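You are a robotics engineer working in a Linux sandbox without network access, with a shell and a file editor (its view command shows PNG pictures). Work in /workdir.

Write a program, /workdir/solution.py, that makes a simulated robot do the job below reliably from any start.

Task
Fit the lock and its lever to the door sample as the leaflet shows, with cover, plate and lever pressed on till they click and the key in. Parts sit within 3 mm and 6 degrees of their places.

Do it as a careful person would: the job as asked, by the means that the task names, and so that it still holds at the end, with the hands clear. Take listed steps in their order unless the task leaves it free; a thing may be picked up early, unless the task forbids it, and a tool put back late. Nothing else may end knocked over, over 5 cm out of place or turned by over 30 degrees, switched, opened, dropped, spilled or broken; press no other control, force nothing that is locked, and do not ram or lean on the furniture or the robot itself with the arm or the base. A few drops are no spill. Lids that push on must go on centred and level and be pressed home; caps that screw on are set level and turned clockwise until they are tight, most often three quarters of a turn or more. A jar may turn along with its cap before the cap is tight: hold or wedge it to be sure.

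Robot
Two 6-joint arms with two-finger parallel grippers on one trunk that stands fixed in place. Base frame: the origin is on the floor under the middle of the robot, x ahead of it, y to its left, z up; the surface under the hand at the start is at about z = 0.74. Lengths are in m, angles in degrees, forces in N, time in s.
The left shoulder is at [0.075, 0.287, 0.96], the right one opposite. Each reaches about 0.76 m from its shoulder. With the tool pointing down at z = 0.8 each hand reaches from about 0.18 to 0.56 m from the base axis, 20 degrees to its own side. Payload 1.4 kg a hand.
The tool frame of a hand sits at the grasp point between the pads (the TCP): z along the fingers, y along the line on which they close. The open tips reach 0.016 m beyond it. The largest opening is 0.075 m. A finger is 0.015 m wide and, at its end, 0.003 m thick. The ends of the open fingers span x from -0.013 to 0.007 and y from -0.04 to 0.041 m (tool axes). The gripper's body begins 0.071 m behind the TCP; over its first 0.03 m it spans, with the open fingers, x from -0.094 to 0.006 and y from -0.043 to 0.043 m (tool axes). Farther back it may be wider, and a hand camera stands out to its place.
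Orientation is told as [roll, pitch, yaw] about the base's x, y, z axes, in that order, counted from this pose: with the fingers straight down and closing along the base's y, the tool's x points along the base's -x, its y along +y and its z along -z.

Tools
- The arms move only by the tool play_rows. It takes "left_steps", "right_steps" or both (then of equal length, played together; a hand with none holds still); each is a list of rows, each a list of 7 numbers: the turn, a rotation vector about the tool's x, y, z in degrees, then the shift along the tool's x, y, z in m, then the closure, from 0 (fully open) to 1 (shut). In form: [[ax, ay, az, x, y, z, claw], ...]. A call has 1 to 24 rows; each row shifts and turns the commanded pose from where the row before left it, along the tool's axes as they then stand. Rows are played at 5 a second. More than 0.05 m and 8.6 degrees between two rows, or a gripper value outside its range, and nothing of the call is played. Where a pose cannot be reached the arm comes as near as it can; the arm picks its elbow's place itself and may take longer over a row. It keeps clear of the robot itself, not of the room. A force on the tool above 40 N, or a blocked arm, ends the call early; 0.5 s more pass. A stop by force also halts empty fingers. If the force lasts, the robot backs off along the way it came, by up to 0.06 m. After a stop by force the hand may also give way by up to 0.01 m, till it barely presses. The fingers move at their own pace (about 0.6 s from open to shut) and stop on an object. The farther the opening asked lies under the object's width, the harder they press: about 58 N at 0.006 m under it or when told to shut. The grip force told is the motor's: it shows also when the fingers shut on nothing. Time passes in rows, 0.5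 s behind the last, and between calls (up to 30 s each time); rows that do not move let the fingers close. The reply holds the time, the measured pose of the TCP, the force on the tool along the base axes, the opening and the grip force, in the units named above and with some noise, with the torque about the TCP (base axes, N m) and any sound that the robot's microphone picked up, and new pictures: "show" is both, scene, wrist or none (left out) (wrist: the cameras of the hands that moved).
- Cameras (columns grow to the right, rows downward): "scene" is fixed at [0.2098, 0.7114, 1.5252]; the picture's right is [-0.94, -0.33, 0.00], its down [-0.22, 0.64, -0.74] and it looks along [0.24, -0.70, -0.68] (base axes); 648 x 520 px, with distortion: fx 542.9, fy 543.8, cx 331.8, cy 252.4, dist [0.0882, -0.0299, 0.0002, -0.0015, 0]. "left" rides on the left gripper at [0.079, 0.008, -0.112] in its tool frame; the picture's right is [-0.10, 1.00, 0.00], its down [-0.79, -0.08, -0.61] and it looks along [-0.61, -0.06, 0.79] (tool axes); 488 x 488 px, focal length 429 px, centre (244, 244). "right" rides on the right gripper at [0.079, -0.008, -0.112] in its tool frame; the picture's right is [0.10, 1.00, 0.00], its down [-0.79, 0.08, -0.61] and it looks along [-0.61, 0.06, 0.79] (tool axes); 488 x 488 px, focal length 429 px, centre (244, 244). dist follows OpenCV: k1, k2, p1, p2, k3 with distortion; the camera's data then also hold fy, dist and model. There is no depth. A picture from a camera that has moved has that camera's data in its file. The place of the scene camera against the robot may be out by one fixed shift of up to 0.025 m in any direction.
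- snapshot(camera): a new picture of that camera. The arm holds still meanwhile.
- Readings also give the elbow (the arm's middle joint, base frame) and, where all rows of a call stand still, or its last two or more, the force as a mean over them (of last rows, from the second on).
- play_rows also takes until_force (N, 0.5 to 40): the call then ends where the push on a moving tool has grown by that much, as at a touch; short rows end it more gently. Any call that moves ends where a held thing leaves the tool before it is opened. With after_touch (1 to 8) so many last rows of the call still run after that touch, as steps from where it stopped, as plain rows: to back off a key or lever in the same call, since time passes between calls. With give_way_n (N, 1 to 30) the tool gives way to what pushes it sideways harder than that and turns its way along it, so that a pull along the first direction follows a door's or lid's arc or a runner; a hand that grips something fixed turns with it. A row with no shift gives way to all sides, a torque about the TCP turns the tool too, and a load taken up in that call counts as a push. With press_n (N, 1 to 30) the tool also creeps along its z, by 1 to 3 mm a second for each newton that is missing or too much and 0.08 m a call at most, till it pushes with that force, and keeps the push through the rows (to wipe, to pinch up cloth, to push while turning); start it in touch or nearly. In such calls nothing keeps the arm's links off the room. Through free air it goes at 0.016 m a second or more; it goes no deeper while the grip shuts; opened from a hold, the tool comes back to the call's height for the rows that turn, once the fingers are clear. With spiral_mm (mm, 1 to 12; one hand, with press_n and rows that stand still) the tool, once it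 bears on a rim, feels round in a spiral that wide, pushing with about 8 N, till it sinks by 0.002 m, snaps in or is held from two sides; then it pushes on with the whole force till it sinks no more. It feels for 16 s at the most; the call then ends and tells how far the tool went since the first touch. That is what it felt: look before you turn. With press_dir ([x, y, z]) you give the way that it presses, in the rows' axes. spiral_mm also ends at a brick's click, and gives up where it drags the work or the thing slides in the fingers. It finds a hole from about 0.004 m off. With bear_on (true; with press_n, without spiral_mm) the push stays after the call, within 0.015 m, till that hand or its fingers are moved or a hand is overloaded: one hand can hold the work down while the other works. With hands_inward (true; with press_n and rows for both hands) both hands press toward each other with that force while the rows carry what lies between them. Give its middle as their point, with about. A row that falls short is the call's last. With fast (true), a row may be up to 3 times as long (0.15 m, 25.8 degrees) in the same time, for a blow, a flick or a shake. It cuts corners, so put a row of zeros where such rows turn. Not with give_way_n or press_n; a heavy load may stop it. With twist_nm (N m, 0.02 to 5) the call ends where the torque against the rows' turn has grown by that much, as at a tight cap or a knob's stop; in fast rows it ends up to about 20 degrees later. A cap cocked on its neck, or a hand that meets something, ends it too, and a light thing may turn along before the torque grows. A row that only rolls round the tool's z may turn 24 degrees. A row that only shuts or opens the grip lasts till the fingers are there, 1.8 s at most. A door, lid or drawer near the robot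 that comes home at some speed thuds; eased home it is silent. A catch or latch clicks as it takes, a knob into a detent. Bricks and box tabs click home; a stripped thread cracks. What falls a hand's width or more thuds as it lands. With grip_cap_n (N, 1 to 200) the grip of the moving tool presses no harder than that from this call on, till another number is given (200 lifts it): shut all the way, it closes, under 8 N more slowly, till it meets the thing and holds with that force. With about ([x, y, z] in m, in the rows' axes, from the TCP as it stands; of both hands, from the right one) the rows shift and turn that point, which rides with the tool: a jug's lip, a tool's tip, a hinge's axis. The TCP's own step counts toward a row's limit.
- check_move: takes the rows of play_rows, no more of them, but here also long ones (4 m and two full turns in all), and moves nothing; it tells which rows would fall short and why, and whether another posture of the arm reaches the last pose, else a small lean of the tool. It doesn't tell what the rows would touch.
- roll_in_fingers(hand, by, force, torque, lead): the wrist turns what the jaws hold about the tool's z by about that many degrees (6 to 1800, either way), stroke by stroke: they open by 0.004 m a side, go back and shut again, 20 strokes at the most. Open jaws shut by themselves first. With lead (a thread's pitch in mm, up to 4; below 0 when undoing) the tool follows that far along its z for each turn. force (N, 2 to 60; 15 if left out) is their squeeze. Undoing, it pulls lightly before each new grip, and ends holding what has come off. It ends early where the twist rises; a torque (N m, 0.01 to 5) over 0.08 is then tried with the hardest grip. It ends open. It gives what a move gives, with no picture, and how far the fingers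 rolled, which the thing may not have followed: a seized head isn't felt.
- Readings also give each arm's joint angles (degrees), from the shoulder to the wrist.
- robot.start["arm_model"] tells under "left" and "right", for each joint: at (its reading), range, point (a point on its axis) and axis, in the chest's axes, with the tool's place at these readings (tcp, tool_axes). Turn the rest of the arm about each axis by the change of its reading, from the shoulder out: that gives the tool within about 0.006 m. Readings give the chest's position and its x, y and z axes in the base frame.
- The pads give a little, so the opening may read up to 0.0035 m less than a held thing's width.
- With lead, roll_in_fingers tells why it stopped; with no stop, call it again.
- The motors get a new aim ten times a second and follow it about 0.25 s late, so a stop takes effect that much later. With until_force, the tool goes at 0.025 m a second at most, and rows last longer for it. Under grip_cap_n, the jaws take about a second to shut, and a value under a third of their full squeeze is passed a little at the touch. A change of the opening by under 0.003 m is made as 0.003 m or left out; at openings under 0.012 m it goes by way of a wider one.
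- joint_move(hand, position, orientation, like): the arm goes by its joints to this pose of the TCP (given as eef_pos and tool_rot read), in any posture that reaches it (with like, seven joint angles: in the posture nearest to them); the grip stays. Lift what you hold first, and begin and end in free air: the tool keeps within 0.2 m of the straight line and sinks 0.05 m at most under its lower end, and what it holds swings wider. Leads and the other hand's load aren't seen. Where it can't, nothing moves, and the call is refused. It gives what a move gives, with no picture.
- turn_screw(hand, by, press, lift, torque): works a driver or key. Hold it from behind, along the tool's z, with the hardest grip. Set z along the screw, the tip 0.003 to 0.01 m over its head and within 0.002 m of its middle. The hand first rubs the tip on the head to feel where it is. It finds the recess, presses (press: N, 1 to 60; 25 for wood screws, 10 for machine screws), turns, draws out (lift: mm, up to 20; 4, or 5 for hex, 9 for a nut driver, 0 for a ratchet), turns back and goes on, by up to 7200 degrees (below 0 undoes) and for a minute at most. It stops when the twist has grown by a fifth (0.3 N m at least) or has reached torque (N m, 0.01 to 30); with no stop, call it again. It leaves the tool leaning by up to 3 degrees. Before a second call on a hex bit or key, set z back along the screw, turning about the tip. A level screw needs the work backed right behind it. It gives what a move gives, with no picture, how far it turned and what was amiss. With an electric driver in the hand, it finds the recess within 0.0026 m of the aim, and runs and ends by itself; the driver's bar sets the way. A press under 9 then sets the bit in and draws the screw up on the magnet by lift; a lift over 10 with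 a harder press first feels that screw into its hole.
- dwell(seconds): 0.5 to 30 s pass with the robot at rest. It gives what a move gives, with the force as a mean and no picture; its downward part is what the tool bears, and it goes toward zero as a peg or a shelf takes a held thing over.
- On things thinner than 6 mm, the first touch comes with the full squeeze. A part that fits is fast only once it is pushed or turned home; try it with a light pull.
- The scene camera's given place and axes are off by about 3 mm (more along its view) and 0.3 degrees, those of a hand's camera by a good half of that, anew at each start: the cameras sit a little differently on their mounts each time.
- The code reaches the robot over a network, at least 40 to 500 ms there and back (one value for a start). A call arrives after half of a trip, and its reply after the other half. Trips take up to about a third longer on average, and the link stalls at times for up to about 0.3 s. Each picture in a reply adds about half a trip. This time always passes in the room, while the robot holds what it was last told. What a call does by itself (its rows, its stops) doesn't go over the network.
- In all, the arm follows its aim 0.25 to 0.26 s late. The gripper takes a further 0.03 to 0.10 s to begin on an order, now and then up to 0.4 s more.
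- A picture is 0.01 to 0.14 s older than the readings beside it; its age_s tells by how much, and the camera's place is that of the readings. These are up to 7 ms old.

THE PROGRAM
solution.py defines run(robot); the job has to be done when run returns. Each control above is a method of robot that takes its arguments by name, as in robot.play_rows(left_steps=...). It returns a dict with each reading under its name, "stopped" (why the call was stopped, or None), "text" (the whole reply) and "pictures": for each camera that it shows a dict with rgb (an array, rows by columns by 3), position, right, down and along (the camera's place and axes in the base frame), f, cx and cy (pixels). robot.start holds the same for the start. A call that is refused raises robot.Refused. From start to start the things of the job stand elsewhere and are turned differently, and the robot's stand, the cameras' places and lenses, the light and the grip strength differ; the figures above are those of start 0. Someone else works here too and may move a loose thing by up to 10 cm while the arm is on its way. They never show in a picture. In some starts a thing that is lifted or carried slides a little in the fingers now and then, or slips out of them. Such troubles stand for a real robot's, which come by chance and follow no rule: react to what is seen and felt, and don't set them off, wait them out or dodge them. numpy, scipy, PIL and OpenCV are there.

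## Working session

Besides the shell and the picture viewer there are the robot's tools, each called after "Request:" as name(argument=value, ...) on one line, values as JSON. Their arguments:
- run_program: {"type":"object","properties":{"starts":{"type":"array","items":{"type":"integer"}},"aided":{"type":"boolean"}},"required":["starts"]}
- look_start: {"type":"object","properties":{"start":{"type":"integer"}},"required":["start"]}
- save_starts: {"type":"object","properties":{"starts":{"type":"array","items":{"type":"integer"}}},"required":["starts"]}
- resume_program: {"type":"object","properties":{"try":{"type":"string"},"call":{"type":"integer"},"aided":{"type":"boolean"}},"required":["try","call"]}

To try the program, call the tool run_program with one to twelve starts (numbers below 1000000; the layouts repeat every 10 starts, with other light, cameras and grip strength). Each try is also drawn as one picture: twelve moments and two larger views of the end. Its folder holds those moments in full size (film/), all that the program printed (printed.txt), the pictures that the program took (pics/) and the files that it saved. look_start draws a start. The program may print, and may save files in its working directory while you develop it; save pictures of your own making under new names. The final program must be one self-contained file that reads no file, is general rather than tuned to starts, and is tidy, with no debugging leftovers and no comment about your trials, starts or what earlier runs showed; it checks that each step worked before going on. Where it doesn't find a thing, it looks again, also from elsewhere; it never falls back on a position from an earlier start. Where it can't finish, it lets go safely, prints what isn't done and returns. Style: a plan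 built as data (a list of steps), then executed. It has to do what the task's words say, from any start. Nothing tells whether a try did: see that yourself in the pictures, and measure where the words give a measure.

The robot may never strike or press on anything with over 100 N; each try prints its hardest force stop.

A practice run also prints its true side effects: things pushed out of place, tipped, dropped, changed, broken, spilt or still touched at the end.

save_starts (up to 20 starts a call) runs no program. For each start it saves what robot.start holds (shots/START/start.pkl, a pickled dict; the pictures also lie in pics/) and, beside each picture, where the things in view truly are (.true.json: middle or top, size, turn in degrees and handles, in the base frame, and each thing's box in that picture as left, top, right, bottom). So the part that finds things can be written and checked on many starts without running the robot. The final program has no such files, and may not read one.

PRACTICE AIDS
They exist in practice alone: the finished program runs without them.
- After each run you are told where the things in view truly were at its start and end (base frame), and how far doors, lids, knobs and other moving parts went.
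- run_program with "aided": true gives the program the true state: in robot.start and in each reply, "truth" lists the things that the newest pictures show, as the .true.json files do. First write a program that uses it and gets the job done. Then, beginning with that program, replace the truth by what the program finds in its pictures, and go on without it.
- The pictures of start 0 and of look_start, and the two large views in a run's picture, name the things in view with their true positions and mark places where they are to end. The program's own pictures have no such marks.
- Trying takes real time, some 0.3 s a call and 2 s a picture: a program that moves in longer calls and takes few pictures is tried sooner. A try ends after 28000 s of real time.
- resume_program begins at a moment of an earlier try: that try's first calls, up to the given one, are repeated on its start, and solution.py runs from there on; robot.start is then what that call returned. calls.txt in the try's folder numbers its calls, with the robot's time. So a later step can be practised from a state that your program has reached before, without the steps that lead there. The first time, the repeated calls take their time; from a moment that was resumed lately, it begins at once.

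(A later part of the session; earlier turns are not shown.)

```bash
cd /workdir && cat src/a_geom.py src/e_belief.py src/f_eyes.py
```

```text
from contextlib import suppress
from copy import copy
from functools import lru_cache
from itertools import combinations, islice, product

import numpy as np
import cv2
from scipy.spatial import ConvexHull
from scipy.spatial.transform import Rotation

MM = 0.001
X, Y, Z = np.eye(3)


# ---------------------------------------------------------------- poses

def unit(v):
    v = np.asarray(v, float)
    return v / np.linalg.norm(v, axis=-1, keepdims=True)


def rot(vector):
    """The rotation matrix of a rotation vector in radians."""
    return cv2.Rodrigues(np.asarray(vector, float))[0]


def turn(axis, degrees):
    return rot(np.asarray(axis, float) * np.radians(degrees))


def rotvec(matrix):
    return Rotation.from_matrix(matrix[:3, :3]).as_rotvec()


def pose(place=(0, 0, 0), axes=None):
    result = np.eye(4)
    result[:3, 3] = place
    if axes is not None:
        result[:3, :3] = axes
    return result


def flat(x, y, z, yaw):
    return pose((x, y, z), turn(Z, yaw))


def lying_on(down):
    """The least turn that brings a direction to point down."""
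    return Rotation.align_vectors([-Z], [down])[0]


def inv(a):
    return pose(-a[:3, :3].T @ a[:3, 3], a[:3, :3].T)


def carry(a, points):
    return np.asarray(points, float) @ a[:3, :3].T + a[:3, 3]


def nudge(six):
    """The pose of a small shift (first three) and turn (last three)."""
    return pose(six[:3], rot(six[3:6]))


def six_of(a):
    return np.r_[a[:3, 3], rotvec(a)]


def yaw_of(a):
    return np.degrees(np.arctan2(a[1, 0] - a[0, 1], a[0, 0] + a[1, 1]))


def tilt_of(a):
    return np.degrees(np.arccos(np.clip(a[2, 2], -1, 1)))


def wrap(degrees, period=360.0):
    return (degrees + period / 2) % period - period / 2


def shifted(a, by):
    return pose(a[:3, 3] + by, a[:3, :3])


def about(point, axes):
    """The pose that turns round a point given in millimetres."""
    return pose((np.eye(3) - axes) @ point * MM, axes)


def apart(a, b):
    """The distance and the angle in degrees between two poses."""
    return np.linalg.norm(a[:3, 3] - b[:3, 3]), np.degrees(np.linalg.norm(rotvec(inv(a) @ b)))


# ---------------------------------------------------------------- arms and beliefs

HANDS = ("left", "right")
TABLE = 0.74
STIFFNESS = np.array([80, 80, 80, 10, 10, 10.0])
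FLEX = 1 / 12


def partner(hand):
    return HANDS[hand == "left"]


def read_pose(reply, hand):
    axes = Rotation.from_euler("xyz", reply[hand + "_tool_rot"], degrees=True).as_matrix()
    return pose(reply[hand + "_eef_pos"], axes @ np.diag([-1.0, 1, -1]))


def camera_pose(data):
    return pose(data["position"], Rotation.from_matrix(np.c_[data["right"], data["down"], data["along"]]).as_matrix())


class Chain:
    """An arm's geometry: a swivel, three parallel joints, and two wrist joints whose axes meet."""

    def __init__(self, start, hand):
        model, moving = start["arm_model"][hand], [0, 1, 3, 4, 5, 6]
        at, points, axes = (np.array(model[key], float)[moving] for key in ("at", "point", "axis"))
        self.limits = np.array(model["range"], float)[moving]
        self.limits[0] = np.sort(-axes[0, 2] * self.limits[0])
        self.base = start["chest position"] + np.r_[points[0, :2], points[1, 2]]
        self.shoulder = np.linalg.norm(points[1, :2] - points[0, :2])
        wrist = points[4] + axes[4] * ((points[5] - points[4]) @ axes[4])
        self.lengths = np.linalg.norm(np.diff([*points[1:4], wrist], axis=0), axis=1)
        forearm = (points[3] - points[2]) @ turn(Z, axes[0, 2] * at[0])
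        self.bend = np.degrees(np.arctan2(forearm[0], forearm[2])) - at[1] - at[2]
        self.tip = np.array(model["tool_axes"]) @ (model["tcp"] - wrist)

    def links(self, q):
        """The tool's pose, and for each joint a point on its axis and that axis."""
        swivel = turn(Z, -q[0])
        angles = np.radians(np.cumsum(q[1:4]) + (0, self.bend, 0))
        steps = self.lengths[:, None] * (np.sin(angles)[:, None] * swivel[:, 0] + np.cos(angles)[:, None] * Z)
        points = self.base + np.cumsum([0 * Z, self.shoulder * swivel[:, 0], *steps, 0 * Z], axis=0)
        pitched = swivel @ rot(Y * angles[2])
        axes = pitched @ turn(X, 90 - q[4]) @ turn(Z, -q[5])
        lines = np.array([-Z, *[swivel[:, 1]] * 3, -pitched[:, 0], -axes[:, 2]])
        return pose(points[5] + axes @ self.tip, axes), points, lines

    def tool(self, q):
        return self.links(q)[0]

    def own_weight(self, q):
        """The torques that the arm's own weight puts on its joints."""
        tool, points, lines = self.links(q)
        middles = [*(points[1:4] + points[2:5]) / 2, carry(tool, (-0.03, 0, -0.1))]
        return sum(np.cross(lines, middle - points) @ -Z * weight * (np.arange(6) < joints)
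                   for middle, weight, joints in zip(middles, (9.8, 8.8, 4.9, 8.8), (2, 3, 4, 6)))

    def slopes(self, q):
        """How the tool shifts and turns in its own frame per radian of each joint."""
        tool, points, lines = self.links(q)
        return np.c_[np.cross(lines, tool[:3, 3] - points) @ tool[:3, :3], lines @ tool[:3, :3]].T

    def joints(self, tool):
        """The joint angles for a tool pose, or for many. Out of reach, the elbow's angle lies below its range."""
        x, y, z = (tool[..., :3, 3] - tool[..., :3, :3] @ self.tip - self.base).T
        swivel, columns = -np.arctan2(y, x), tool[..., :3, :3].T
        ahead = np.cos(swivel) * columns[:, 0] - np.sin(swivel) * columns[:, 1]
        aside = np.sin(swivel) * columns[:, 0] + np.cos(swivel) * columns[:, 1]
        pitch = np.arctan2(ahead[2], columns[2, 2]) % (2 * np.pi)
        out = np.hypot(x, y) - self.shoulder - self.lengths[2] * np.sin(pitch)
        up = z - self.lengths[2] * np.cos(pitch)
        upper, lower = self.lengths[:2]
        cosine = (out ** 2 + up ** 2 - upper ** 2 - lower ** 2) / (2 * upper * lower)
        elbow = np.arccos(np.clip(cosine, -1, 1)) - 10 * np.maximum(cosine - 1, 0) - (cosine > 1)
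        lift = np.arctan2(out, up) - np.arctan2(lower * np.sin(elbow), upper + lower * np.cos(elbow))
        side, roll = np.arcsin(np.clip(aside[2], -1, 1)), -np.arctan2(aside[0], aside[1])
        return np.degrees([swivel, lift, elbow, pitch - lift - elbow, side, roll]).T + (0, 0, -self.bend, self.bend, 90, 0)

    def margin(self, q):
        """Degrees left to the nearest joint limit; a nearly straight elbow counts as one."""
        nearest = np.minimum(q - self.limits[:, 0], self.limits[:, 1] - q).min(-1)
        return np.minimum(nearest, (q[..., 2] + self.bend - 22) / 2)


def adjoint(a):
    """Carries a small shift and turn from the frame `a` to the frame that it is given in."""
    result = np.kron(np.eye(2), a[:3, :3])
    result[:3, 3:] = np.cross(a[:3, 3], a[:3, :3].T).T
    return result


class Belief:
    """A Kalman filter over the arms' errors and a tree of poses: cameras and things hang on parents.

    Each arm has a lasting error per joint and a passing one, which fades as the arm moves. Beyond
    what the motors read, the links have backlash and flex by a share of what the motors give.
    """

    LASTING = np.radians([1.0, 1.5, 1.5, 2.5, 2.5, 2.5])
    PASSING = np.radians([0.07, 0.07, 0.08, 0.13, 0.13, 0.13])
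    BACKLASH = np.array([0.12, 0.02, 0, 0, 0.05, 0.02])

    def __init__(self, start):
        self.chains = {hand: Chain(start, hand) for hand in HANDS}
        self.q, self.errors, self.mounts, self.parent, self.local, self.slot = {}, {}, {}, {}, {}, {}
        self.cov = np.zeros((0, 0))
        self.give = {hand: np.zeros(6) for hand in HANDS}
        for hand in HANDS:
            self.q[hand] = self.chains[hand].joints(read_pose(start, hand))
            self.errors[hand] = np.zeros(12)
            self.extend(hand, np.diag(np.r_[self.LASTING, self.PASSING] ** 2))
            self.mounts[hand] = inv(read_pose(start, hand)) @ camera_pose(start["pictures"][hand])
            self.put(hand + " camera", hand, self.mounts[hand], spread((1.6, 1.6, 3), 0.2))

    def extend(self, name, cov):
        self.slot[name] = slice(len(self.cov), len(self.cov) + len(cov))
        self.cov = np.pad(self.cov, (0, len(cov)))
        self.cov[self.slot[name], self.slot[name]] = cov

    def put(self, name, parent, local, cov):
        """Forgets what was known of a thing and sets it anew."""
        if name not in self.slot:
            self.extend(name, cov)
        rows = self.slot[name]
        self.cov[rows], self.cov[:, rows] = 0, 0
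        self.cov[rows, rows] = cov
        self.parent[name], self.local[name] = parent, local

    def loosen(self, name, cov):
        self.cov[self.slot[name], self.slot[name]] += cov

    def hang(self, name, parent):
        """Gives a thing another parent where it stands."""
        self.local[name], slopes = self.between(parent, name)
        change = np.eye(len(self.cov))
        change[self.slot[name]] = slopes
        self.cov = change @ self.cov @ change.T
        self.parent[name] = parent

    def moved(self, hand, read, trail=0.0):
        """Takes in a new reading of the tool's pose; `trail` tells from which side the joints came."""
        q, before = self.chains[hand].joints(read), self.q[hand]
        q = np.clip(np.where(np.abs(q - before) > 1, q - trail, before), q - self.BACKLASH, q + self.BACKLASH)
        way = np.abs(q - before).max()
        keep = np.exp(-(way / 25) ** 0.7) if way > 0.1 else 1.0
        scale = np.ones(len(self.cov))
        scale[self.slot[hand]][6:] = keep
        self.cov *= np.outer(scale, scale)
        self.loosen(hand, np.diag(np.r_[self.PASSING ** 2 * way / 400, self.PASSING ** 2 * (1 - keep ** 2)]))
        self.errors[hand][6:] *= keep
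        self.q[hand] = q

    def offsets(self, hand, q):
        """True less read joint angles in degrees, for an unloaded arm at about these joints."""
        return np.degrees(self.errors[hand][:6] + self.errors[hand][6:] + FLEX * self.chains[hand].own_weight(q) / STIFFNESS)

    def joints(self, hand):
        return self.q[hand] + self.offsets(hand, self.q[hand]) - FLEX * self.give[hand]

    def place(self, name):
        if name in HANDS:
            return self.chains[name].tool(self.joints(name))
        return np.eye(4) if name == "room" else self.place(self.parent[name]) @ self.local[name]

    def slopes(self, name):
        result = np.zeros((6, len(self.cov)))
        if name in HANDS:
            result[:, self.slot[name]] = np.tile(self.chains[name].slopes(self.joints(name)), 2)
        elif name != "room":
            result = adjoint(inv(self.local[name])) @ self.slopes(self.parent[name])
            result[:, self.slot[name]] += np.eye(6)
        return result

    def between(self, frame, name):
        """A thing's pose in another's frame, and its slopes with respect to the filter's state."""
        place = inv(self.place(frame)) @ self.place(name)
        return place, self.slopes(name) - adjoint(inv(place)) @ self.slopes(frame)

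    def expect(self, frame, name):
        place, slopes = self.between(frame, name)
        return place, slopes @ self.cov @ slopes.T

    def learn(self, frame, name, place, information, pull=np.zeros(6)):
        """Takes in a measured pose of a thing in a frame; `pull` is the evidence's slope at that pose."""
        total = np.zeros(len(self.cov))
        for _ in range(3):
            now, slopes = self.between(frame, name)
            gain = self.cov @ slopes.T @ np.linalg.inv(np.eye(6) + information @ slopes @ self.cov @ slopes.T)
            step = gain @ (pull + information @ (six_of(inv(now) @ place) + slopes @ total)) - total
            total += step
            for key, rows in self.slot.items():
                if key in HANDS:
                    self.errors[key] += step[rows]
                else:
                    self.local[key] = self.local[key] @ nudge(step[rows])
        self.cov -= gain @ information @ slopes @ self.cov
        self.cov = (self.cov + self.cov.T) / 2

    def surprise(self, frame, name, fit):
        """The squared number of standard deviations by which a fit departs from what was expected."""
        now, cov = self.expect(frame, name)
        pull = fit.pull + fit.information @ six_of(inv(now) @ fit.place)
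        information = fit.information + np.linalg.inv(spread(300, 100))
        return pull @ np.linalg.solve(information + information @ cov @ information, pull)


# ---------------------------------------------------------------- finding and following things

class Kind:
    """A thing that rests on the table: its shape and height, and how it is looked for."""

    def __init__(self, shape, height, yaws=(0,), step=0.002, paint="any", probes=((0, 0, 0),), least=(0.6, 90)):
        self.shape, self.resting, self.yaws, self.step = shape, pose(height * MM * Z), yaws, step
        self.paint, self.probes, self.least = paint, np.array(probes) * MM, least


def kinds():
    ring = [(21, 0, 0), (0, 21, 0), (-21, 0, 0), (0, -21, 0)]
    return {
        "door": Kind(door_with_mortise(), 65.5, range(-20, 21, 4), 0.004, least=(0.6, 250)),
        "holder": Kind(holder_shape(), 30, range(-48, 49, 4), 0.004, least=(0.62, 150)),
        "lock": Kind(lock_shape(), 31, range(-48, 49, 4), 0.004, "grey", [(-10, -35, 7)], (0.62, 220)),
        "cylinder": Kind(cylinder_shape(), 68, range(0, 360, 20), 0.002, "brass", [(0, 0, -5), (0, 0, -30)], (0.56, 100)),
        "plate": Kind(plate_shape(), 8.9, range(0, 360, 20), 0.002, "grey", ring, (0.7, 110)),
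        "cover": Kind(cover_shape(), 8.9, (0,), 0.002, "grey", ring, (0.74, 90)),
    }


BENCH = (0.16, 0.78, -0.64, 0.64)
LOOKALIKES = {"spindle": [pose(-slide * MM * Z) for slide in (0, 4, 6, 8, 10, 12, 14)],
              "rose": [flat(0, 0, 0, wrap(spin, 180)) for spin in range(0, 180, 5)]}


class Eyes:
    """Fits the things' shapes to the hand cameras' pictures and keeps the belief up to date."""

    def __init__(self, start):
        self.belief = Belief(start)
        self.kinds = kinds()
        self.shapes = {}
        self.opening = {hand: start[hand + "_gripper_width"] for hand in HANDS}
        self.belief.put("table", "room", pose(TABLE * Z), spread((0, 0, 3), (0.3, 0.8, 0)))
        self.add("platform", platform_shape(), "room", np.eye(4), spread(0, 0))

    def open_picture(self, hand, data):
        picture = Picture(data)
        picture.hand, picture.camera = hand, hand + " camera"
        picture.read = camera_pose(data) @ inv(self.belief.mounts[hand])
        picture.blockers = [(finger_shape(self.opening[hand]), inv(self.belief.local[picture.camera]), 1.5 * MM)]
        self.belief.moved(hand, picture.read)
        return picture

    def blockers(self, picture, name):
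        back, other = inv(self.belief.place(picture.camera)), partner(picture.hand)
        found = [(shape, back @ self.belief.place(key), -0.6 * MM) for key, shape in self.shapes.items() if key != name]
        return found + [(hand_shape(self.opening[other]), back @ self.belief.place(other), 2 * MM)]

    def see_fingers(self, picture):
        """Learns from the fingers' edges how the camera sits on its hand."""
        shape = finger_shape(self.opening[picture.hand])
        shape.solids = []
        blockers, picture.blockers = picture.blockers, []
        expected, cov = self.belief.expect(picture.camera, picture.hand)
        fit = fit_near(picture, shape, expected, 2 * cov + spread(0.3, 0.05), tries=8)
        picture.blockers = blockers
        if fit.good(0.68):
            self.belief.learn(picture.camera, picture.hand, fit.place, fit.information, fit.pull)
        return fit

    def see(self, picture, name, doubts=(spread(0.5, 0.3),), quality=0.45, count=30):
        """Fits a thing near where it is believed to be, with growing doubts about that.

        Gives the fit, or None if the thing isn't seen there.
        """
        expected, cov = self.belief.expect(picture.camera, name)
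        shape, blockers = self.shapes[name], self.blockers(picture, name)
        if len(picture.project(shape, expected, blockers)[0]) < 0.8 * count:
            return None
        fit, doubt = fit_near(picture, shape, expected, 2 * cov + doubts[0], blockers), doubts[0]
        for wider in doubts[1:]:
            if not fit.good(0.68, count):
                other = fit_near(picture, shape, expected, 2 * cov + wider, blockers, 7)
                if other.merit - 0.3 * max(fit.count - other.count, 0) > fit.merit + 5 + 0.055 * fit.count:
                    fit, doubt = other, wider
        surprise = self.belief.surprise(picture.camera, name, fit)
        note(picture, name, fit, surprise)
        if not fit.good(quality, count):
            return None
        if surprise > 30 or doubt is not doubts[0]:
            self.belief.loosen(name, doubt)
        self.belief.learn(picture.camera, name, fit.place, fit.information, fit.pull)
        return fit

    def see_lookalikes(self, picture, name):
        """Tries one by one the poses in which a thing looks much the same, and takes one that fits clearly better."""
        expected, blockers = self.belief.between(picture.camera, name)[0], self.blockers(picture, name)
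        moves, doubt = LOOKALIKES[name], spread(0.6, (1, 1, 2))
        merits = [refine(picture, self.shapes[name], expected @ move, expected @ move, np.linalg.inv(doubt), blockers, 3.0).merit
                  for move in moves]
        if max(merits) > merits[0] + 2.5:
            note("LOOKALIKE", name, np.argmax(merits), max(merits) - merits[0])
            self.belief.local[name] = self.belief.local[name] @ moves[np.argmax(merits)]
            self.belief.loosen(name, 4 * doubt)
            self.see(picture, name)

    def candidates(self, picture, name, area=BENCH):
        """Fits of a thing at the likeliest places on the table, best first."""
        kind = self.kinds[name]
        table, cov = self.belief.expect(picture.camera, "table")
        found = []
        for place in sweep(picture, inv(table), kind, area):
            spin = 0.5 * (kind.yaws[1] - kind.yaws[0]) if len(kind.yaws) > 1 else 0.1
            slopes = adjoint(inv(place))
            slopes[[0, 1, 5]] = 0
            doubt = slopes @ cov @ slopes.T + spread((kind.step / MM, kind.step / MM, 1), (0.3, 0.3, spin))
            doubt += np.linalg.norm(doubt[2, 2]) * np.diag([0.5, 0.5, 0, 0, 0, 0])
            found.append(fit_near(picture, kind.shape, table @ place, doubt, self.blockers(picture, name)))
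        found.sort(key=lambda fit: -fit.quality * min(1, fit.count / 80))
        if found and found[0].good(0.35):
            doubt = spread(1.5, (1, 1, spin / 2) if kind.step > 0.003 else (0.2, 0.2, spin / 2))
            again = fit_near(picture, kind.shape, found[0].place, doubt, self.blockers(picture, name), tries=6)
            if again.quality > found[0].quality + 0.02:
                found[0] = again
        return found

    def convincing(self, name, fit):
        holes = name == "cylinder" or (fit.holes or 0) > 0.66
        return fit.good(*self.kinds[name].least) and holes

    def add(self, name, shape, parent, local, cov):
        self.belief.put(name, parent, local, cov)
        self.shapes[name] = shape

    def settle(self, picture, name, fit):
        """Takes a fit as the first sight of a thing that rests on the table."""
        kind = self.kinds[name]
        place = self.belief.between("table", picture.camera)[0] @ fit.place
        resting = flat(*place[:2, 3], 0, yaw_of(place)) @ kind.resting
        self.add(name, kind.shape, "table", resting, spread((40, 40, 1.5 if name == "door" else 0.4), (0.1, 0.1, 5)))
        self.belief.learn(picture.camera, name, fit.place, fit.information, fit.pull)


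def note(*what):
    pass
```

```bash
cd /workdir && cat src/h_parts.py src/i_search.py src/z_main.py
```

```text
# ---------------------------------------------------------------- the parts, their seats and their grips

class Grip:
    """A way to hold a part: the tool's pose in the part's frame, before the fingers shut and after.

    The fingers come along `way`, opened by `slack` more than the width. To get hold of a thin
    part, their tips first have to `touch` what it lies on.
    """

    def __init__(self, tool, width, slack, cost, way, tolerance=(1.3, 1.3, 1.2), shut=None, touch=False):
        self.tool, self.shut = tool, tool if shut is None else shut
        self.width, self.opening = width * MM, (width + slack) * MM
        self.cost, self.way, self.tolerance, self.touch = cost, way, np.array(tolerance) * MM, touch


def grips_from_above(point, width, azimuths, cost=0.0, slack=14):
    """Grips with level closing that bring the fingertips' lowest corner down to a point."""
    found = []
    for azimuth in azimuths:
        for lean in range(-15, 60, 5):
            axes = downward(azimuth, lean)
            corner = min(((7, 0, 16), (-5, 0, 15)), key=lambda tip: (axes @ tip)[2])
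            place = np.add(point, turn(Z, azimuth) @ X * -2 * np.sign(lean + 5)) - axes @ corner
            found.append(Grip(pose(place * MM, axes), width, slack, cost + 0.12 * abs(lean - 5), -Z))
    return found


def lock_grips():
    """Grips from the front: one pad under the forend, the other over it with its tip on the case."""
    found = []
    for dip in range(14, 23, 2):
        along, _, up = turn(Y, dip).T
        for y in (-30, -17, -4):
            lower, upper = np.array([-55, y, -9.8]), np.array([-52, y, 9.8])
            tip = lower + along * (13.5 + (upper - lower) @ along)
            width = max((upper - lower) @ up, (7 - tip[2]) / up[2] - 0.5)
            for swing in range(-28, 29, 4):
                for side in (-1, 1):
                    axes = turn(Y, dip) @ turn(Z, swing) @ np.c_[side * Y, side * Z, X]
                    tool = pose((tip + up * width / 2 - axes @ (1, 0, 15.5)) * MM, axes)
                    cost = 0.35 * (dip - 14) ** 2 + 0.1 * abs(swing) + 0.15 * (y + 30)
                    shut = about((lower + upper) / 2, turn(Y, 13.5 - dip)) @ tool
                    found.append(Grip(tool, width, 20, cost, along, (3, 2.5, 1.0), shut))
    return found


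class Part:
    """How a part is taken and fitted. Lengths are given in millimetres, the seat in the door's frame.

    The part is lifted by `lift` to get free and starts `standoff` before its seat. Its `tip` may
    catch at the distances `catches`, and over the last `snap` it has to be pressed. A part with
    an `entry` pose goes in askew at first.
    """

    def __init__(self, name, seat, grips, lift, standoff, tip=(0, 0, 0), catches=(), snap=0, turns=(0,), twists=True,
                 way=-Z, weight=0.3, middle=(0, 0, 0), entry=None):
        self.name, self.grips, self.turns, self.twists = name, grips, turns, twists
        self.seat, self.way, self.weight = pose(np.array(seat) * MM), way, weight
        self.askew, self.entry = entry is not None, np.eye(4) if entry is None else entry
        self.lift, self.standoff, self.snap = lift * MM, standoff * MM, snap * MM
        self.tip, self.middle, self.catches = np.array(tip) * MM, np.array(middle) * MM, np.array(catches) * MM


LEADING_CORNER = np.array([24.7, -112.3, 0])
LOCK_DEPTH = 76.6


def parts():
    all_round = range(0, 360, 15)
    return {part.name: part for part in [
        Part("lock", (0, 0, -19.8), lock_grips(), 30, 85, way=X, weight=4.4, middle=(-18, -30, 0),
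             entry=about(LEADING_CORNER, turn(Z, 3) @ turn(Y, 3))),
        Part("cylinder", (0, -72, 13.3),
             grips_from_above((0, -3, -10.5), 17, (90, 270)) + grips_from_above((0, -8, -10.5), 33, (0, 180), 3)
             + grips_from_above((0, -1, -10.5), 17, (80, 100, 260, 280), 6),
             15, 60, (0, -6, -68), (54.7, 41.9), weight=2.3, middle=(0, -6, -34)),
        Part("spindle", (0, 0, 37), grips_from_above((0, 0, -22), 8, range(0, 360, 90)),
             32, 60, (0, 0, -92), (55, 42.2), turns=range(0, 360, 90), middle=(0, 0, -46)),
        Part("rose", (0, 0, 7.7), grips_from_above((0, 0, -6), 50, all_round, slack=20),
             18, 52, (0, 0, -7.8), (38, 10), turns=(0, 180)),
        Part("cover", (0, 0, 9), grips_from_above((0, 0, -7), 54, all_round, slack=20),
             12, 43, (0, 0, -5), (30, 7.7), 4, turns=all_round, twists=False),
        Part("plate", (0, -80.1, 8.9), grips_from_above((0, 0, -7), 54, all_round, slack=20),
             12, 21, (0, 8.1, -8.9), (13.3,), 4,
             entry=pose(2.5 * MM * Y) @ about((0, 8.1, -8.9), turn(X, -12))),
        Part("lever", (0, 0, 9), grips_from_above((0, 0, 28), 19, (0, 180)),
             32, 35, (0, 0, 0), (28.5,), 8, weight=1.5, middle=(45, 0, 45)),
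        Part("key", (0, -72, 43.3),
             grips_from_above((0, 0, -16), 5.7, (90, 270)) + grips_from_above((0, 0, -16), 24.9, (0, 180), 3),
             32, 33, (0, 0, -56), (26,)),
    ]}


ON_HOLDER = {"spindle": (spindle_shape, (-40, 75, 67), 0), "rose": (rose_shape, (30, 60, 7.7), 0),
             "lever": (lever_shape, (19.7, -60, 0), 2.2), "key": (key_shape, (-40, -60, 30), 0)}


# ---------------------------------------------------------------- looking

class Lookout:
    """Takes the cameras to where they see what is wanted."""

    SURVEY = [(0.33, -35, 0.33, 20), (0.42, -33, 0.26, 24), (0.33, 8, 0.33, 20), (0.2, 10, 0.27, 3), (0.2, -40, 0.27, 3)]
    SPOTS = np.array(list(product(np.arange(0.23, 0.72, 0.08), np.arange(-0.52, 0.53, 0.08), [TABLE + 0.02])))

    def __init__(self, arms):
        self.arms, self.eyes, self.belief = arms, arms.eyes, arms.belief
        self.calibrated, self.strayed = set(), set()
        self.seen = np.zeros(len(self.SPOTS))

    def landmarks(self, picture):
        for name in ("door", "holder"):
            if name in self.eyes.shapes:
                self.eyes.see(picture, name, quality=0.5, count=45)

    def picture(self, hand):
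        """Takes a picture and fits the landmarks in it."""
        picture = self.arms.picture(hand)
        self.landmarks(picture)
        return picture

    def look(self, hand, name, **options):
        return self.eyes.see(self.picture(hand), name, **options)

    def confirm(self, hand, name):
        """Looks whether a thing is where it is believed to be. One on the table may have shifted or be turned."""
        picture = self.picture(hand)
        fit = self.eyes.see(picture, name, (spread(0.5, 0.3), spread(2, 1.5)), 0.4)
        if fit and name == "rose" and name in self.strayed:
            self.eyes.see_lookalikes(picture, name)
        doubtful = not fit or fit.quality < (0.66 if name == "cylinder" else 0.5)
        if doubtful and self.belief.parent[name] == "table" and name not in self.strayed:
            x, y = self.belief.local[name][:2, 3]
            if self.spot(picture, name, (x - 0.12, x + 0.12, y - 0.12, y + 0.12), fit.quality + 0.05 if fit else 0):
                return
        if not fit:
            raise Missing("the %s is not where it was" % name)

    def calibrate(self, picture):
        """Ties an arm's errors to the door sample by a first sight of it."""
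        self.eyes.see_fingers(picture)
        fits = self.eyes.candidates(picture, "door", (0.4, 0.72, -0.2, 0.2))
        if not fits or not self.eyes.convincing("door", fits[0]):
            return
        if "door" in self.eyes.shapes:
            self.belief.learn(picture.camera, "door", fits[0].place, fits[0].information, fits[0].pull)
        else:
            self.eyes.settle(picture, "door", fits[0])
            self.eyes.add("stand", stand_shape(), "door", np.eye(4), spread(0, 0))
        self.calibrated.add(picture.hand)

    def spot(self, picture, name, area=BENCH, quality=0.0):
        """Searches a picture for a thing that rests on the table and enters it if it is there."""
        if name == "cover" and "holder" not in self.eyes.shapes:
            return False
        blockers = [(shape, place, 0.008) for shape, place, _ in self.eyes.blockers(picture, name)]
        fits = [fit for fit in self.eyes.candidates(picture, name, area) if self.eyes.convincing(name, fit)
                and fit.quality > quality and (name != "cover" or picture.unblocked(fit.place[None, :3, 3], blockers)[0])]
        note(picture, name, fits[0] if fits else Fit(np.eye(4)), -1)
        if not fits:
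            return False
        self.eyes.settle(picture, name, fits[0])
        if name == "lock":
            self.eyes.add("rest", rest_shape(), "table", self.belief.local[name], spread(0, 0))
        if name == "holder":
            for key, (shape, place, droop) in ON_HOLDER.items():
                if self.belief.parent.get(key, "holder") == "holder":
                    self.eyes.add(key, shape(), "holder", pose(np.array(place) * MM, turn(Y, droop)), spread(0.6, 1.5))
        return True

    def view_from(self, hand, view):
        self.arms.park(partner(hand))
        self.arms.claw[hand] = 0.0
        self.arms.travel(hand, view)
        picture = self.arms.picture(hand)
        if hand in self.calibrated:
            self.landmarks(picture)
        else:
            self.calibrate(picture)
        return picture

    def scan(self, hand, view, names, area=BENCH):
        """Takes a picture from a viewpoint and searches it for those of the things that are not yet found."""
        view = self.arms.within_reach(hand, view)
        if not self.arms.admits(hand, view):
            return
        picture = self.view_from(hand, view)
        self.seen += self.sights(hand, view, self.SPOTS)
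        for name in names if hand in self.calibrated else ():
            if name not in self.eyes.shapes:
                self.spot(picture, name, area)
            elif name != "holder":
                self.eyes.see(picture, name, quality=0.55, count=self.eyes.kinds[name].least[1])

    def round_views(self):
        """Yields views of the whole bench: fixed ones, then such of the spots seen least, and all that once more."""
        for attempt in range(2):
            yield from ((hand, self.arms.polar(hand, *view)) for hand in HANDS[::-1] for view in self.SURVEY)
            for _ in range(14):
                least = np.argmin(self.seen + 0.5 * np.linalg.norm(self.SPOTS[:, :2] - (0.4, 0), axis=1))
                self.seen[least] += 0.3
                yield from islice(self.viewpoints(self.SPOTS[least], 0.06), attempt, attempt + 1)

    def survey(self, names):
        """Looks round with both hands till all these things are found."""
        for hand, view in self.round_views():
            self.scan(hand, view, names)
            if len(self.calibrated) == 2 and all(name in self.eyes.shapes for name in names):
                return
        missing = [name for name in ("door", *names) if name not in self.eyes.shapes]
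        if missing or len(self.calibrated) < 2:
            raise Hopeless("could not find the " + ", ".join(missing or ["door"]))

    def sights(self, hand, tool, points):
        """How well the hand's camera would see each of these points from a pose of the tool."""
        mount = self.belief.local[hand + " camera"]
        seen, eye = carry(inv(tool @ mount), points), (tool @ mount)[:3, 3]
        free = (np.abs(seen[:, :2]).max(1) < 0.48 * seen[:, 2]) & (seen[:, 2] > 0.1)
        free &= ~finger_shape(Arms.OPEN).hides(carry(inv(tool), points), mount[:3, 3], 0.006)
        for shape, place in self.arms.obstacles(hand):
            free &= ~shape.hides(carry(inv(place), points), carry(inv(place), eye))
        return free * np.minimum(0.3 / np.linalg.norm(seen, axis=1), 1) ** 3

    def viewpoints(self, target, scatter):
        """Yields hands and poses from which the cameras see the region round a point, from ever other sides."""
        views = []
        for hand in HANDS:
            mount = self.belief.local[hand + " camera"]
            bearing = np.degrees(np.arctan2(*(target - self.arms.chains[hand].base)[1::-1]))
            for swing, lean, distance in product(range(-60, 61, 30), range(-15, 46, 15), (0.25, 0.32, 0.42)):
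                axes = downward(bearing + swing, lean)
                tool = pose(target - axes @ carry(mount, distance * unit((0, -0.2, 1))), axes)
                if self.arms.margin(hand, tool) > 5 and tool[2, 3] > TABLE + 0.125:
                    views.append((hand, tool, unit((tool @ mount)[:3, 3] - target)))
        points = target + np.random.default_rng(0).normal(size=(60, 3)) * (scatter, scatter, 0)
        sights = np.array([self.sights(hand, tool, points) for hand, tool, _ in views]).reshape(-1, len(points))
        unseen, fresh = np.ones(len(points)), np.array([side[2] for _, _, side in views])
        while (sights @ unseen * fresh).any():
            best = np.argmax(sights @ unseen * fresh)
            hand, tool, side = views[best]
            fresh[best] = 0
            if self.arms.admits(hand, tool, 0.025):
                unseen *= 1 - 0.5 * sights[best]
                fresh *= [1 - 0.8 * max(side @ view[2], 0) ** 8 for view in views]
                yield hand, tool

    def find_again(self, name):
        """Searches round its old place for a thing that may have been set elsewhere. Tells whether it was found."""
        x, y = self.belief.between("table", name)[0][:2, 3]
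        for key in [name] + [key for key in ON_HOLDER if self.belief.parent[key] == name]:
            self.eyes.shapes.pop(key, None)
        for hand, view in islice(self.viewpoints(np.array([x, y, TABLE + 0.02]), 0.07), 5):
            self.scan(hand, view, [name], (x - 0.16, x + 0.16, y - 0.16, y + 0.16))
            if name in self.eyes.shapes:
                return True
        return False

    def hunt(self, name, stray, homes):
        """Searches for a part that may lie anyhow: round where it was, at what looks like it, and ever farther off."""
        table, kept = self.belief.place("table"), [self.belief.between("table", name)[0]]
        homes = [*homes, ("table", kept[0])]
        last = target = carry(kept[0], stray.shape.middle) * (1, 1, 0) + 0.02 * Z
        self.eyes.shapes.pop(name, None)
        self.belief.loosen("holder", spread((1.5, 1.5, 0), (0, 0, 1)))
        hunt, views = Hunt(self.eyes, name, stray), self.viewpoints(carry(table, target), 0.05)
        seen, leads = np.zeros(len(self.SPOTS)), []
        for count in [3] + [2] * 15:
            for hand, view in islice(views, count):
                picture = self.view_from(hand, view)
                if "rest" in self.eyes.shapes:
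                    self.eyes.see(picture, "rest", (spread(0.5, 0.3), spread((8, 8, 0.1), (0.1, 0.1, 5))), 0.58, 80)
                hunt.add(picture)
                seen += self.sights(hand, view, self.SPOTS)
            sighting = hunt.best(hunt.guesses(target) + kept, homes) if hunt.views else Sighting(np.eye(4))
            middle = carry(sighting.place, stray.shape.middle)
            note("HUNT", name, middle / MM, sighting.place[2, :3] * 10, "merit %.0f q %.2f clear %d afloat %.1f proof %.1f" % (sighting.merit, sighting.quality, sighting.clear, sighting.afloat / MM, sighting.proof), sighting.home and sighting.home[0])
            if sighting.convincing():
                return self.enter(name, stray, sighting)
            if sighting.promising() and sum(np.linalg.norm(middle - lead) < 0.03 for lead in leads) < 3:
                leads.append(middle)
                aim, kept = middle, [sighting.place]
            else:
                least = np.argmin(seen + 4 * np.linalg.norm(self.SPOTS[:, :2] - last[:2], axis=1))
                seen[least] += 0.5
                aim, kept = carry(inv(table), self.SPOTS[least]), []
            if np.linalg.norm(aim - target) > 0.03:
                target, views = aim, self.viewpoints(carry(table, aim), 0.02 if kept else 0.06)
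        raise Hopeless("the %s is lost" % name)

    def enter(self, name, stray, sighting):
        """Takes a sighting into the belief. A rest that the part would lie in must have been knocked away."""
        place = shifted(sighting.place, -sighting.afloat * Z)
        if place[:3, 2] @ (0.3, 0, 1) < 0:
            place = place @ stray.reversal
        self.eyes.add(name, stray.shape, *(sighting.home or ("table", place)), spread(1.5, 2))
        self.strayed.add(name)
        if "rest" in self.eyes.shapes and gap(stray.shape, place, self.eyes.shapes["rest"], self.belief.local["rest"]) < -0.004:
            del self.eyes.shapes["rest"]


# ---------------------------------------------------------------- the plan

PLAN = [
    ("survey", "holder", "lock", "cylinder", "plate", "cover"),
    ("fit", "lock"),
    ("fit", "cylinder"),
    ("fit", "spindle"),
    ("fit", "rose"),
    ("fit", "cover"),
    ("fit", "plate"),
    ("fit", "lever"),
    ("fit", "key"),
    ("withdraw",),
]


def run(robot):
    fitter = Fitter(robot)
    for number, (action, *things) in enumerate(PLAN):
        try:
            getattr(fitter, action)(*things)
        except (Setback, robot.Refused) as trouble:
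            print("Stopped: %s." % trouble)
            print("Not done: %s." % "; ".join(" ".join(step) for step in PLAN[number:]))
            fitter.give_up(robot.Refused)
            return
    print("The lock and its lever are fitted and the key is in.")
```

```bash
cd /workdir && sed -n 1,260p src/k_job.py
```

```text
# ---------------------------------------------------------------- the job

class Fitter:
    ATTEMPTS = 7

    def __init__(self, robot):
        self.eyes = Eyes(robot.start)
        self.arms = Arms(robot, self.eyes)
        self.lookout = Lookout(self.arms)
        self.planner = Planner(self.arms)
        self.belief = self.eyes.belief
        self.parts, self.strays = parts(), self.planner.strays
        self.grips, self.busy, self.missed = {}, None, set()

    def survey(self, *names):
        self.withdraw()
        self.lookout.survey(names)

    def withdraw(self):
        for hand in HANDS:
            self.arms.park(hand)

    def give_up(self, refused):
        """Lays down what is held and draws the hands back, as far as that can be done."""
        for step in (self.free_hands, self.withdraw):
            try:
                step()
            except (Setback, refused) as trouble:
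                print("Also: %s." % trouble)

    def fit(self, name):
        """Fetches a part and fits it. After a setback the part is searched for, and the step is begun again."""
        part, trouble = self.parts[name], None
        for _ in range(self.ATTEMPTS):
            try:
                if trouble:
                    self.recover(trouble)
                if self.belief.parent[name] != "door":
                    choice = self.fetch(part)
                    mark("held " + name, choice)
                    self.put_in(part, choice)
                return
            except Hopeless:
                raise
            except Setback as setback:
                note("TROUBLE", setback)
                trouble = setback
        raise trouble

    def fetch(self, part):
        """Gets a part into a hand that can fit it. If need be, it or things in its way are stood elsewhere first."""
        planner, self.busy = self.planner, part.name
        for _ in range(4):
            place = self.belief.place(part.name)
            others = [name for name in planner.loose() if name != part.name]
            choice, unhindered = planner.choose(part, place), planner.choose(part, place, others)
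            if choice and choice.cost < unhindered.cost + 12:
                break
            avoid = planner.swept(part, unhindered) if unhindered else []
            name = min(others, key=lambda key: self.arms.room(avoid, planner.placed([key]), False)) if avoid else part.name
            detour = name in planner.loose() and planner.detour(self.parts[name], avoid)
            if not detour:
                break
            self.stand_elsewhere(self.parts[name], detour)
            choice = None
        if choice:
            self.take(part, choice)
            return choice
        relay = planner.relay(part, planner.spare_pickings(part))
        if not relay:
            self.drag(part)
            raise Setback("the %s could not be picked up where it lay" % part.name)
        self.take(part, relay[0])
        choice = self.hand_over(part, relay[0].hand, True)
        return self.hand_over(part, choice.hand, False) if choice.goal is None else choice

    def put_in(self, part, choice):
        if part.name == "lock":
            self.slide_lock_in(choice.hand)
            self.let_go(choice.hand, "door")
            self.push_lock_home(choice.hand, choice.grip)
        else:
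            self.fit_from_above(part, choice.hand, choice.goal)
            self.let_go(choice.hand, "door")
            self.check_seat(part, choice)

    # -- after a setback

    def free_hands(self):
        """Draws empty hands back from their work, and lays down what a hand holds."""
        arms = self.arms
        for hand in HANDS:
            if not arms.held[hand] and not arms.parked(hand):
                with suppress(Setback):
                    arms.draw_back(hand, 0.03)
                    arms.rise(hand, 0.02)
        for hand, name in list(arms.held.items()):
            if name:
                self.draw_out(self.parts[name], hand)
                arms.park(partner(hand))
                choice = self.planner.resting_place(self.parts[name], hand, self.actual_grip(hand))
                if not choice:
                    raise Hopeless("there is no room to lay down the " + name)
                self.set_down(self.parts[name], choice)

    def draw_out(self, part, hand):
        """Eases the arm and draws a held part straight back, if it is on the way into its seat."""
        arms, belief = self.arms, self.belief
        off = (belief.between("door", part.name)[0] - part.seat)[:3, 3]
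        back = part.standoff + 0.008 + off @ part.way
        if back > 0.004 and np.linalg.norm(np.cross(off, part.way)) < 0.02:
            arms.glide(hand, belief.place(hand), rows=4, free=False)
            arms.glide(hand, shifted(belief.place(hand), -back * belief.place("door")[:3, :3] @ part.way), 0.004, free=False)

    def homes(self, part):
        """The poses in the holes of other things into which a part may have fallen back."""
        found = [("door", part.seat @ flat(0, 0, 0, spin)) for spin in part.turns[:1] if not part.snap and part.name != "lock"]
        if part.name in ON_HOLDER:
            found.append(("holder", pose(np.array(ON_HOLDER[part.name][1]) * MM, turn(Y, ON_HOLDER[part.name][2]))))
        return found

    def recover(self, trouble):
        """Frees the hands and finds the part that they were busy with, which may have been set elsewhere or fallen."""
        name, lookout = self.busy, self.lookout
        self.free_hands()
        if isinstance(trouble, Moved):
            return
        if isinstance(trouble, Missing) and name not in self.missed | lookout.strayed:
            self.missed.add(name)
            if self.belief.parent[name] == "holder":
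                return lookout.find_again("holder") or lookout.survey(["holder"])
            if lookout.find_again(name):
                return
        lookout.hunt(name, self.strays[name], self.homes(self.parts[name]))
        mark("found " + name)

    # -- taking and letting go

    def settle(self, hand, aim, tolerance, point=0 * Z, tries=8):
        """Corrects the tool's pose till one of its points is within a tolerance along each of its axes."""
        for _ in range(tries):
            off = inv(aim) @ self.belief.place(hand)
            note("  settle", (carry(off, point) - point) / MM, np.degrees(rotvec(off)))
            if (np.abs(carry(off, point) - point) < tolerance).all() and np.abs(rotvec(off)).max() < np.radians(1.2):
                return True
            self.arms.glide(hand, aim, 0.006)
        return False

    def in_fingers(self, hand, shift_mm, turn_degrees):
        """The doubt about a held thing's pose after it may have slid between the pads."""
        slopes = adjoint(inv(self.belief.local[self.arms.held[hand]]) @ pose(0.008 * Z))
        return slopes @ spread(np.array([1, 0.2, 1]) * shift_mm, np.array([0.3, 1, 0.3]) * turn_degrees) @ slopes.T

    def look_at_load(self, hand):
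        """Looks how a thing sits in the fingers."""
        name, picture = self.arms.held[hand], self.lookout.picture(hand)
        self.eyes.see(picture, name, (spread(0.5, 0.3), self.in_fingers(hand, 2.5, 3), self.in_fingers(hand, 6, 10)))
        if name == "spindle" or name == "rose" and name in self.lookout.strayed:
            self.eyes.see_lookalikes(picture, name)

    def actual_grip(self, hand):
        """The hand's grip as the part now sits in it."""
        grip = copy(self.grips[hand])
        grip.tool = grip.shut = inv(self.belief.local[self.arms.held[hand]])
        return grip

    def grasp(self, part, choice):
        """Brings the fingers round a part by sight and shuts them."""
        arms, belief, name, hand, grip = self.arms, self.belief, part.name, choice.hand, choice.grip
        note("TAKE", name, hand, choice.cost, grip.tool[:3, 2] * 10, grip.width)

        def aim(back=0.0, far=0.0):
            tool = belief.place(name) @ shifted(grip.tool, -back * grip.way) @ pose(-far * Z)
            return arms.within_reach(hand, tool, 10 if back else 0)

        def watch():
            self.lookout.confirm(hand, name)
            distance, angle = apart(planned, belief.place(name))
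            if distance > 0.02 or angle > 12:
                raise Moved("the %s has moved" % name)
        self.busy, planned = name, belief.place(name)
        far = [view for view in ((0.04, 0.06), (0.05, 0.035), (0.065, 0)) if arms.admits(hand, aim(*view), also=arms.other_arm(hand))]
        for view in far[:1] + [(0.028, 0)]:
            arms.claw[hand] = 0.0 if view in far else max(0, 1 - grip.opening / arms.OPEN)
            arms.travel(hand, aim(*view))
            watch()
        arms.glide(hand, aim(0.016), 0.006)
        if grip.opening - grip.width < 0.01:
            self.settle(hand, aim(0.016), grip.tolerance)
            watch()
        arms.glide(hand, aim(0.005), 0.006)
        self.settle(hand, aim(), 1.5 * grip.tolerance)
        watch()
        self.settle(hand, aim(), grip.tolerance)
        arms.idle_bias[hand] = arms.bias[hand]
        if grip.touch:
            arms.glide(hand, aim(-0.001), rows=4, force=-1.5 * arms.up(), point=0.015 * Z)
        off = six_of(inv(grip.tool) @ belief.between(name, hand)[0]) * (1, 0, 1, 1, 1, 1)
        width = arms.fingers(hand, 0)
        note("closed", width / MM, grip.width / MM, off)
        if not max(grip.width - 0.006, 0.4 * grip.width) < width < grip.width + 0.004:
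            arms.fingers(hand, grip.opening)
            raise Missing("the fingers did not close on the %s" % name)
        belief.put(name, hand, inv(grip.shut @ nudge(off)), spread(0.5, 0.8))
        self.eyes.shapes[name], self.grips[hand] = self.strays[name].shape, grip
        arms.held[hand], arms.width[hand] = name, width
        arms.weight[hand] = part.weight, carry(belief.local[name], part.middle)

    def take(self, part, choice):
        arms, belief, hand = self.arms, self.belief, choice.hand
        stands_in_holder = belief.parent[part.name] == "holder"
        on_seat = np.linalg.norm((belief.between("door", part.name)[0] - part.seat)[:2, 3]) < 0.008
        arms.park(partner(hand))
        self.grasp(part, choice)
        if stands_in_holder:
            self.pull_out(part, hand)
        else:
            lift = part.standoff if on_seat else part.lift
            arms.glide(hand, shifted(belief.place(hand), (lift + 0.008) * arms.up()), 0.006)
        self.check_hold(part, hand)

    def check_hold(self, part, hand):
        """Feels and looks how a part sits in the fingers that now bear it alone."""
        self.arms.weigh(hand, self.arms.weight[hand][1])
        self.belief.loosen(part.name, self.in_fingers(hand, 1.8, 2.5))
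        self.look_at_load(hand)
        note("in hand", six_of(inv(self.grips[hand].tool) @ self.belief.between(part.name, hand)[0]), self.arms.weight[hand][0])

    def hand_over(self, part, giver, may_return):
        """Passes a part to the other hand and gives that hand's choice."""
        arms, taker = self.arms, partner(giver)
        for _ in range(3):
            relay = self.planner.relay(part, [Choice(0, giver, self.actual_grip(giver))], may_return)
            if not relay:
                break
            arms.travel(giver, relay[0].goal @ relay[0].grip.tool)
            self.look_at_load(giver)
            if apart(relay[0].grip.tool, self.actual_grip(giver).tool)[1] < 4:
                self.grasp(part, relay[1])
                arms.glide(taker, self.belief.place(taker), rows=3, free=False)
                self.let_go(giver, taker)
                arms.draw_back(giver, 0.06)
                arms.park(giver)
                self.check_hold(part, taker)
                return relay[1]
        raise Setback("the %s cannot be passed to the other hand" % part.name)

    def pull_out(self, part, hand):
        """Draws a part upright out of the holder, rocking it a little. If the holder comes along, it goes back."""
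        arms, belief = self.arms, self.belief
        held, weight = belief.local[part.name], arms.weight[hand]
        place = belief.between("holder", part.name)[0]
        upright = belief.place("holder") @ flat(*place[:3, 3], yaw_of(place))
        for tilt in (0 * Z, -Y, Y, X, -X):
            heights = np.r_[0, 0, np.linspace(0, part.lift + 0.008, 12), part.lift + 0.008]
            rocking = [0.7 * np.array([np.cos(2 * k), np.sin(2 * k), 0]) * (2 < k < 11) + tilt for k in range(len(heights))]
            arms.trace(hand, [upright @ pose(height * Z) @ about(part.tip / MM, rot(np.radians(lean))) @ inv(held)
                              for height, lean in zip(heights, rocking)])
```

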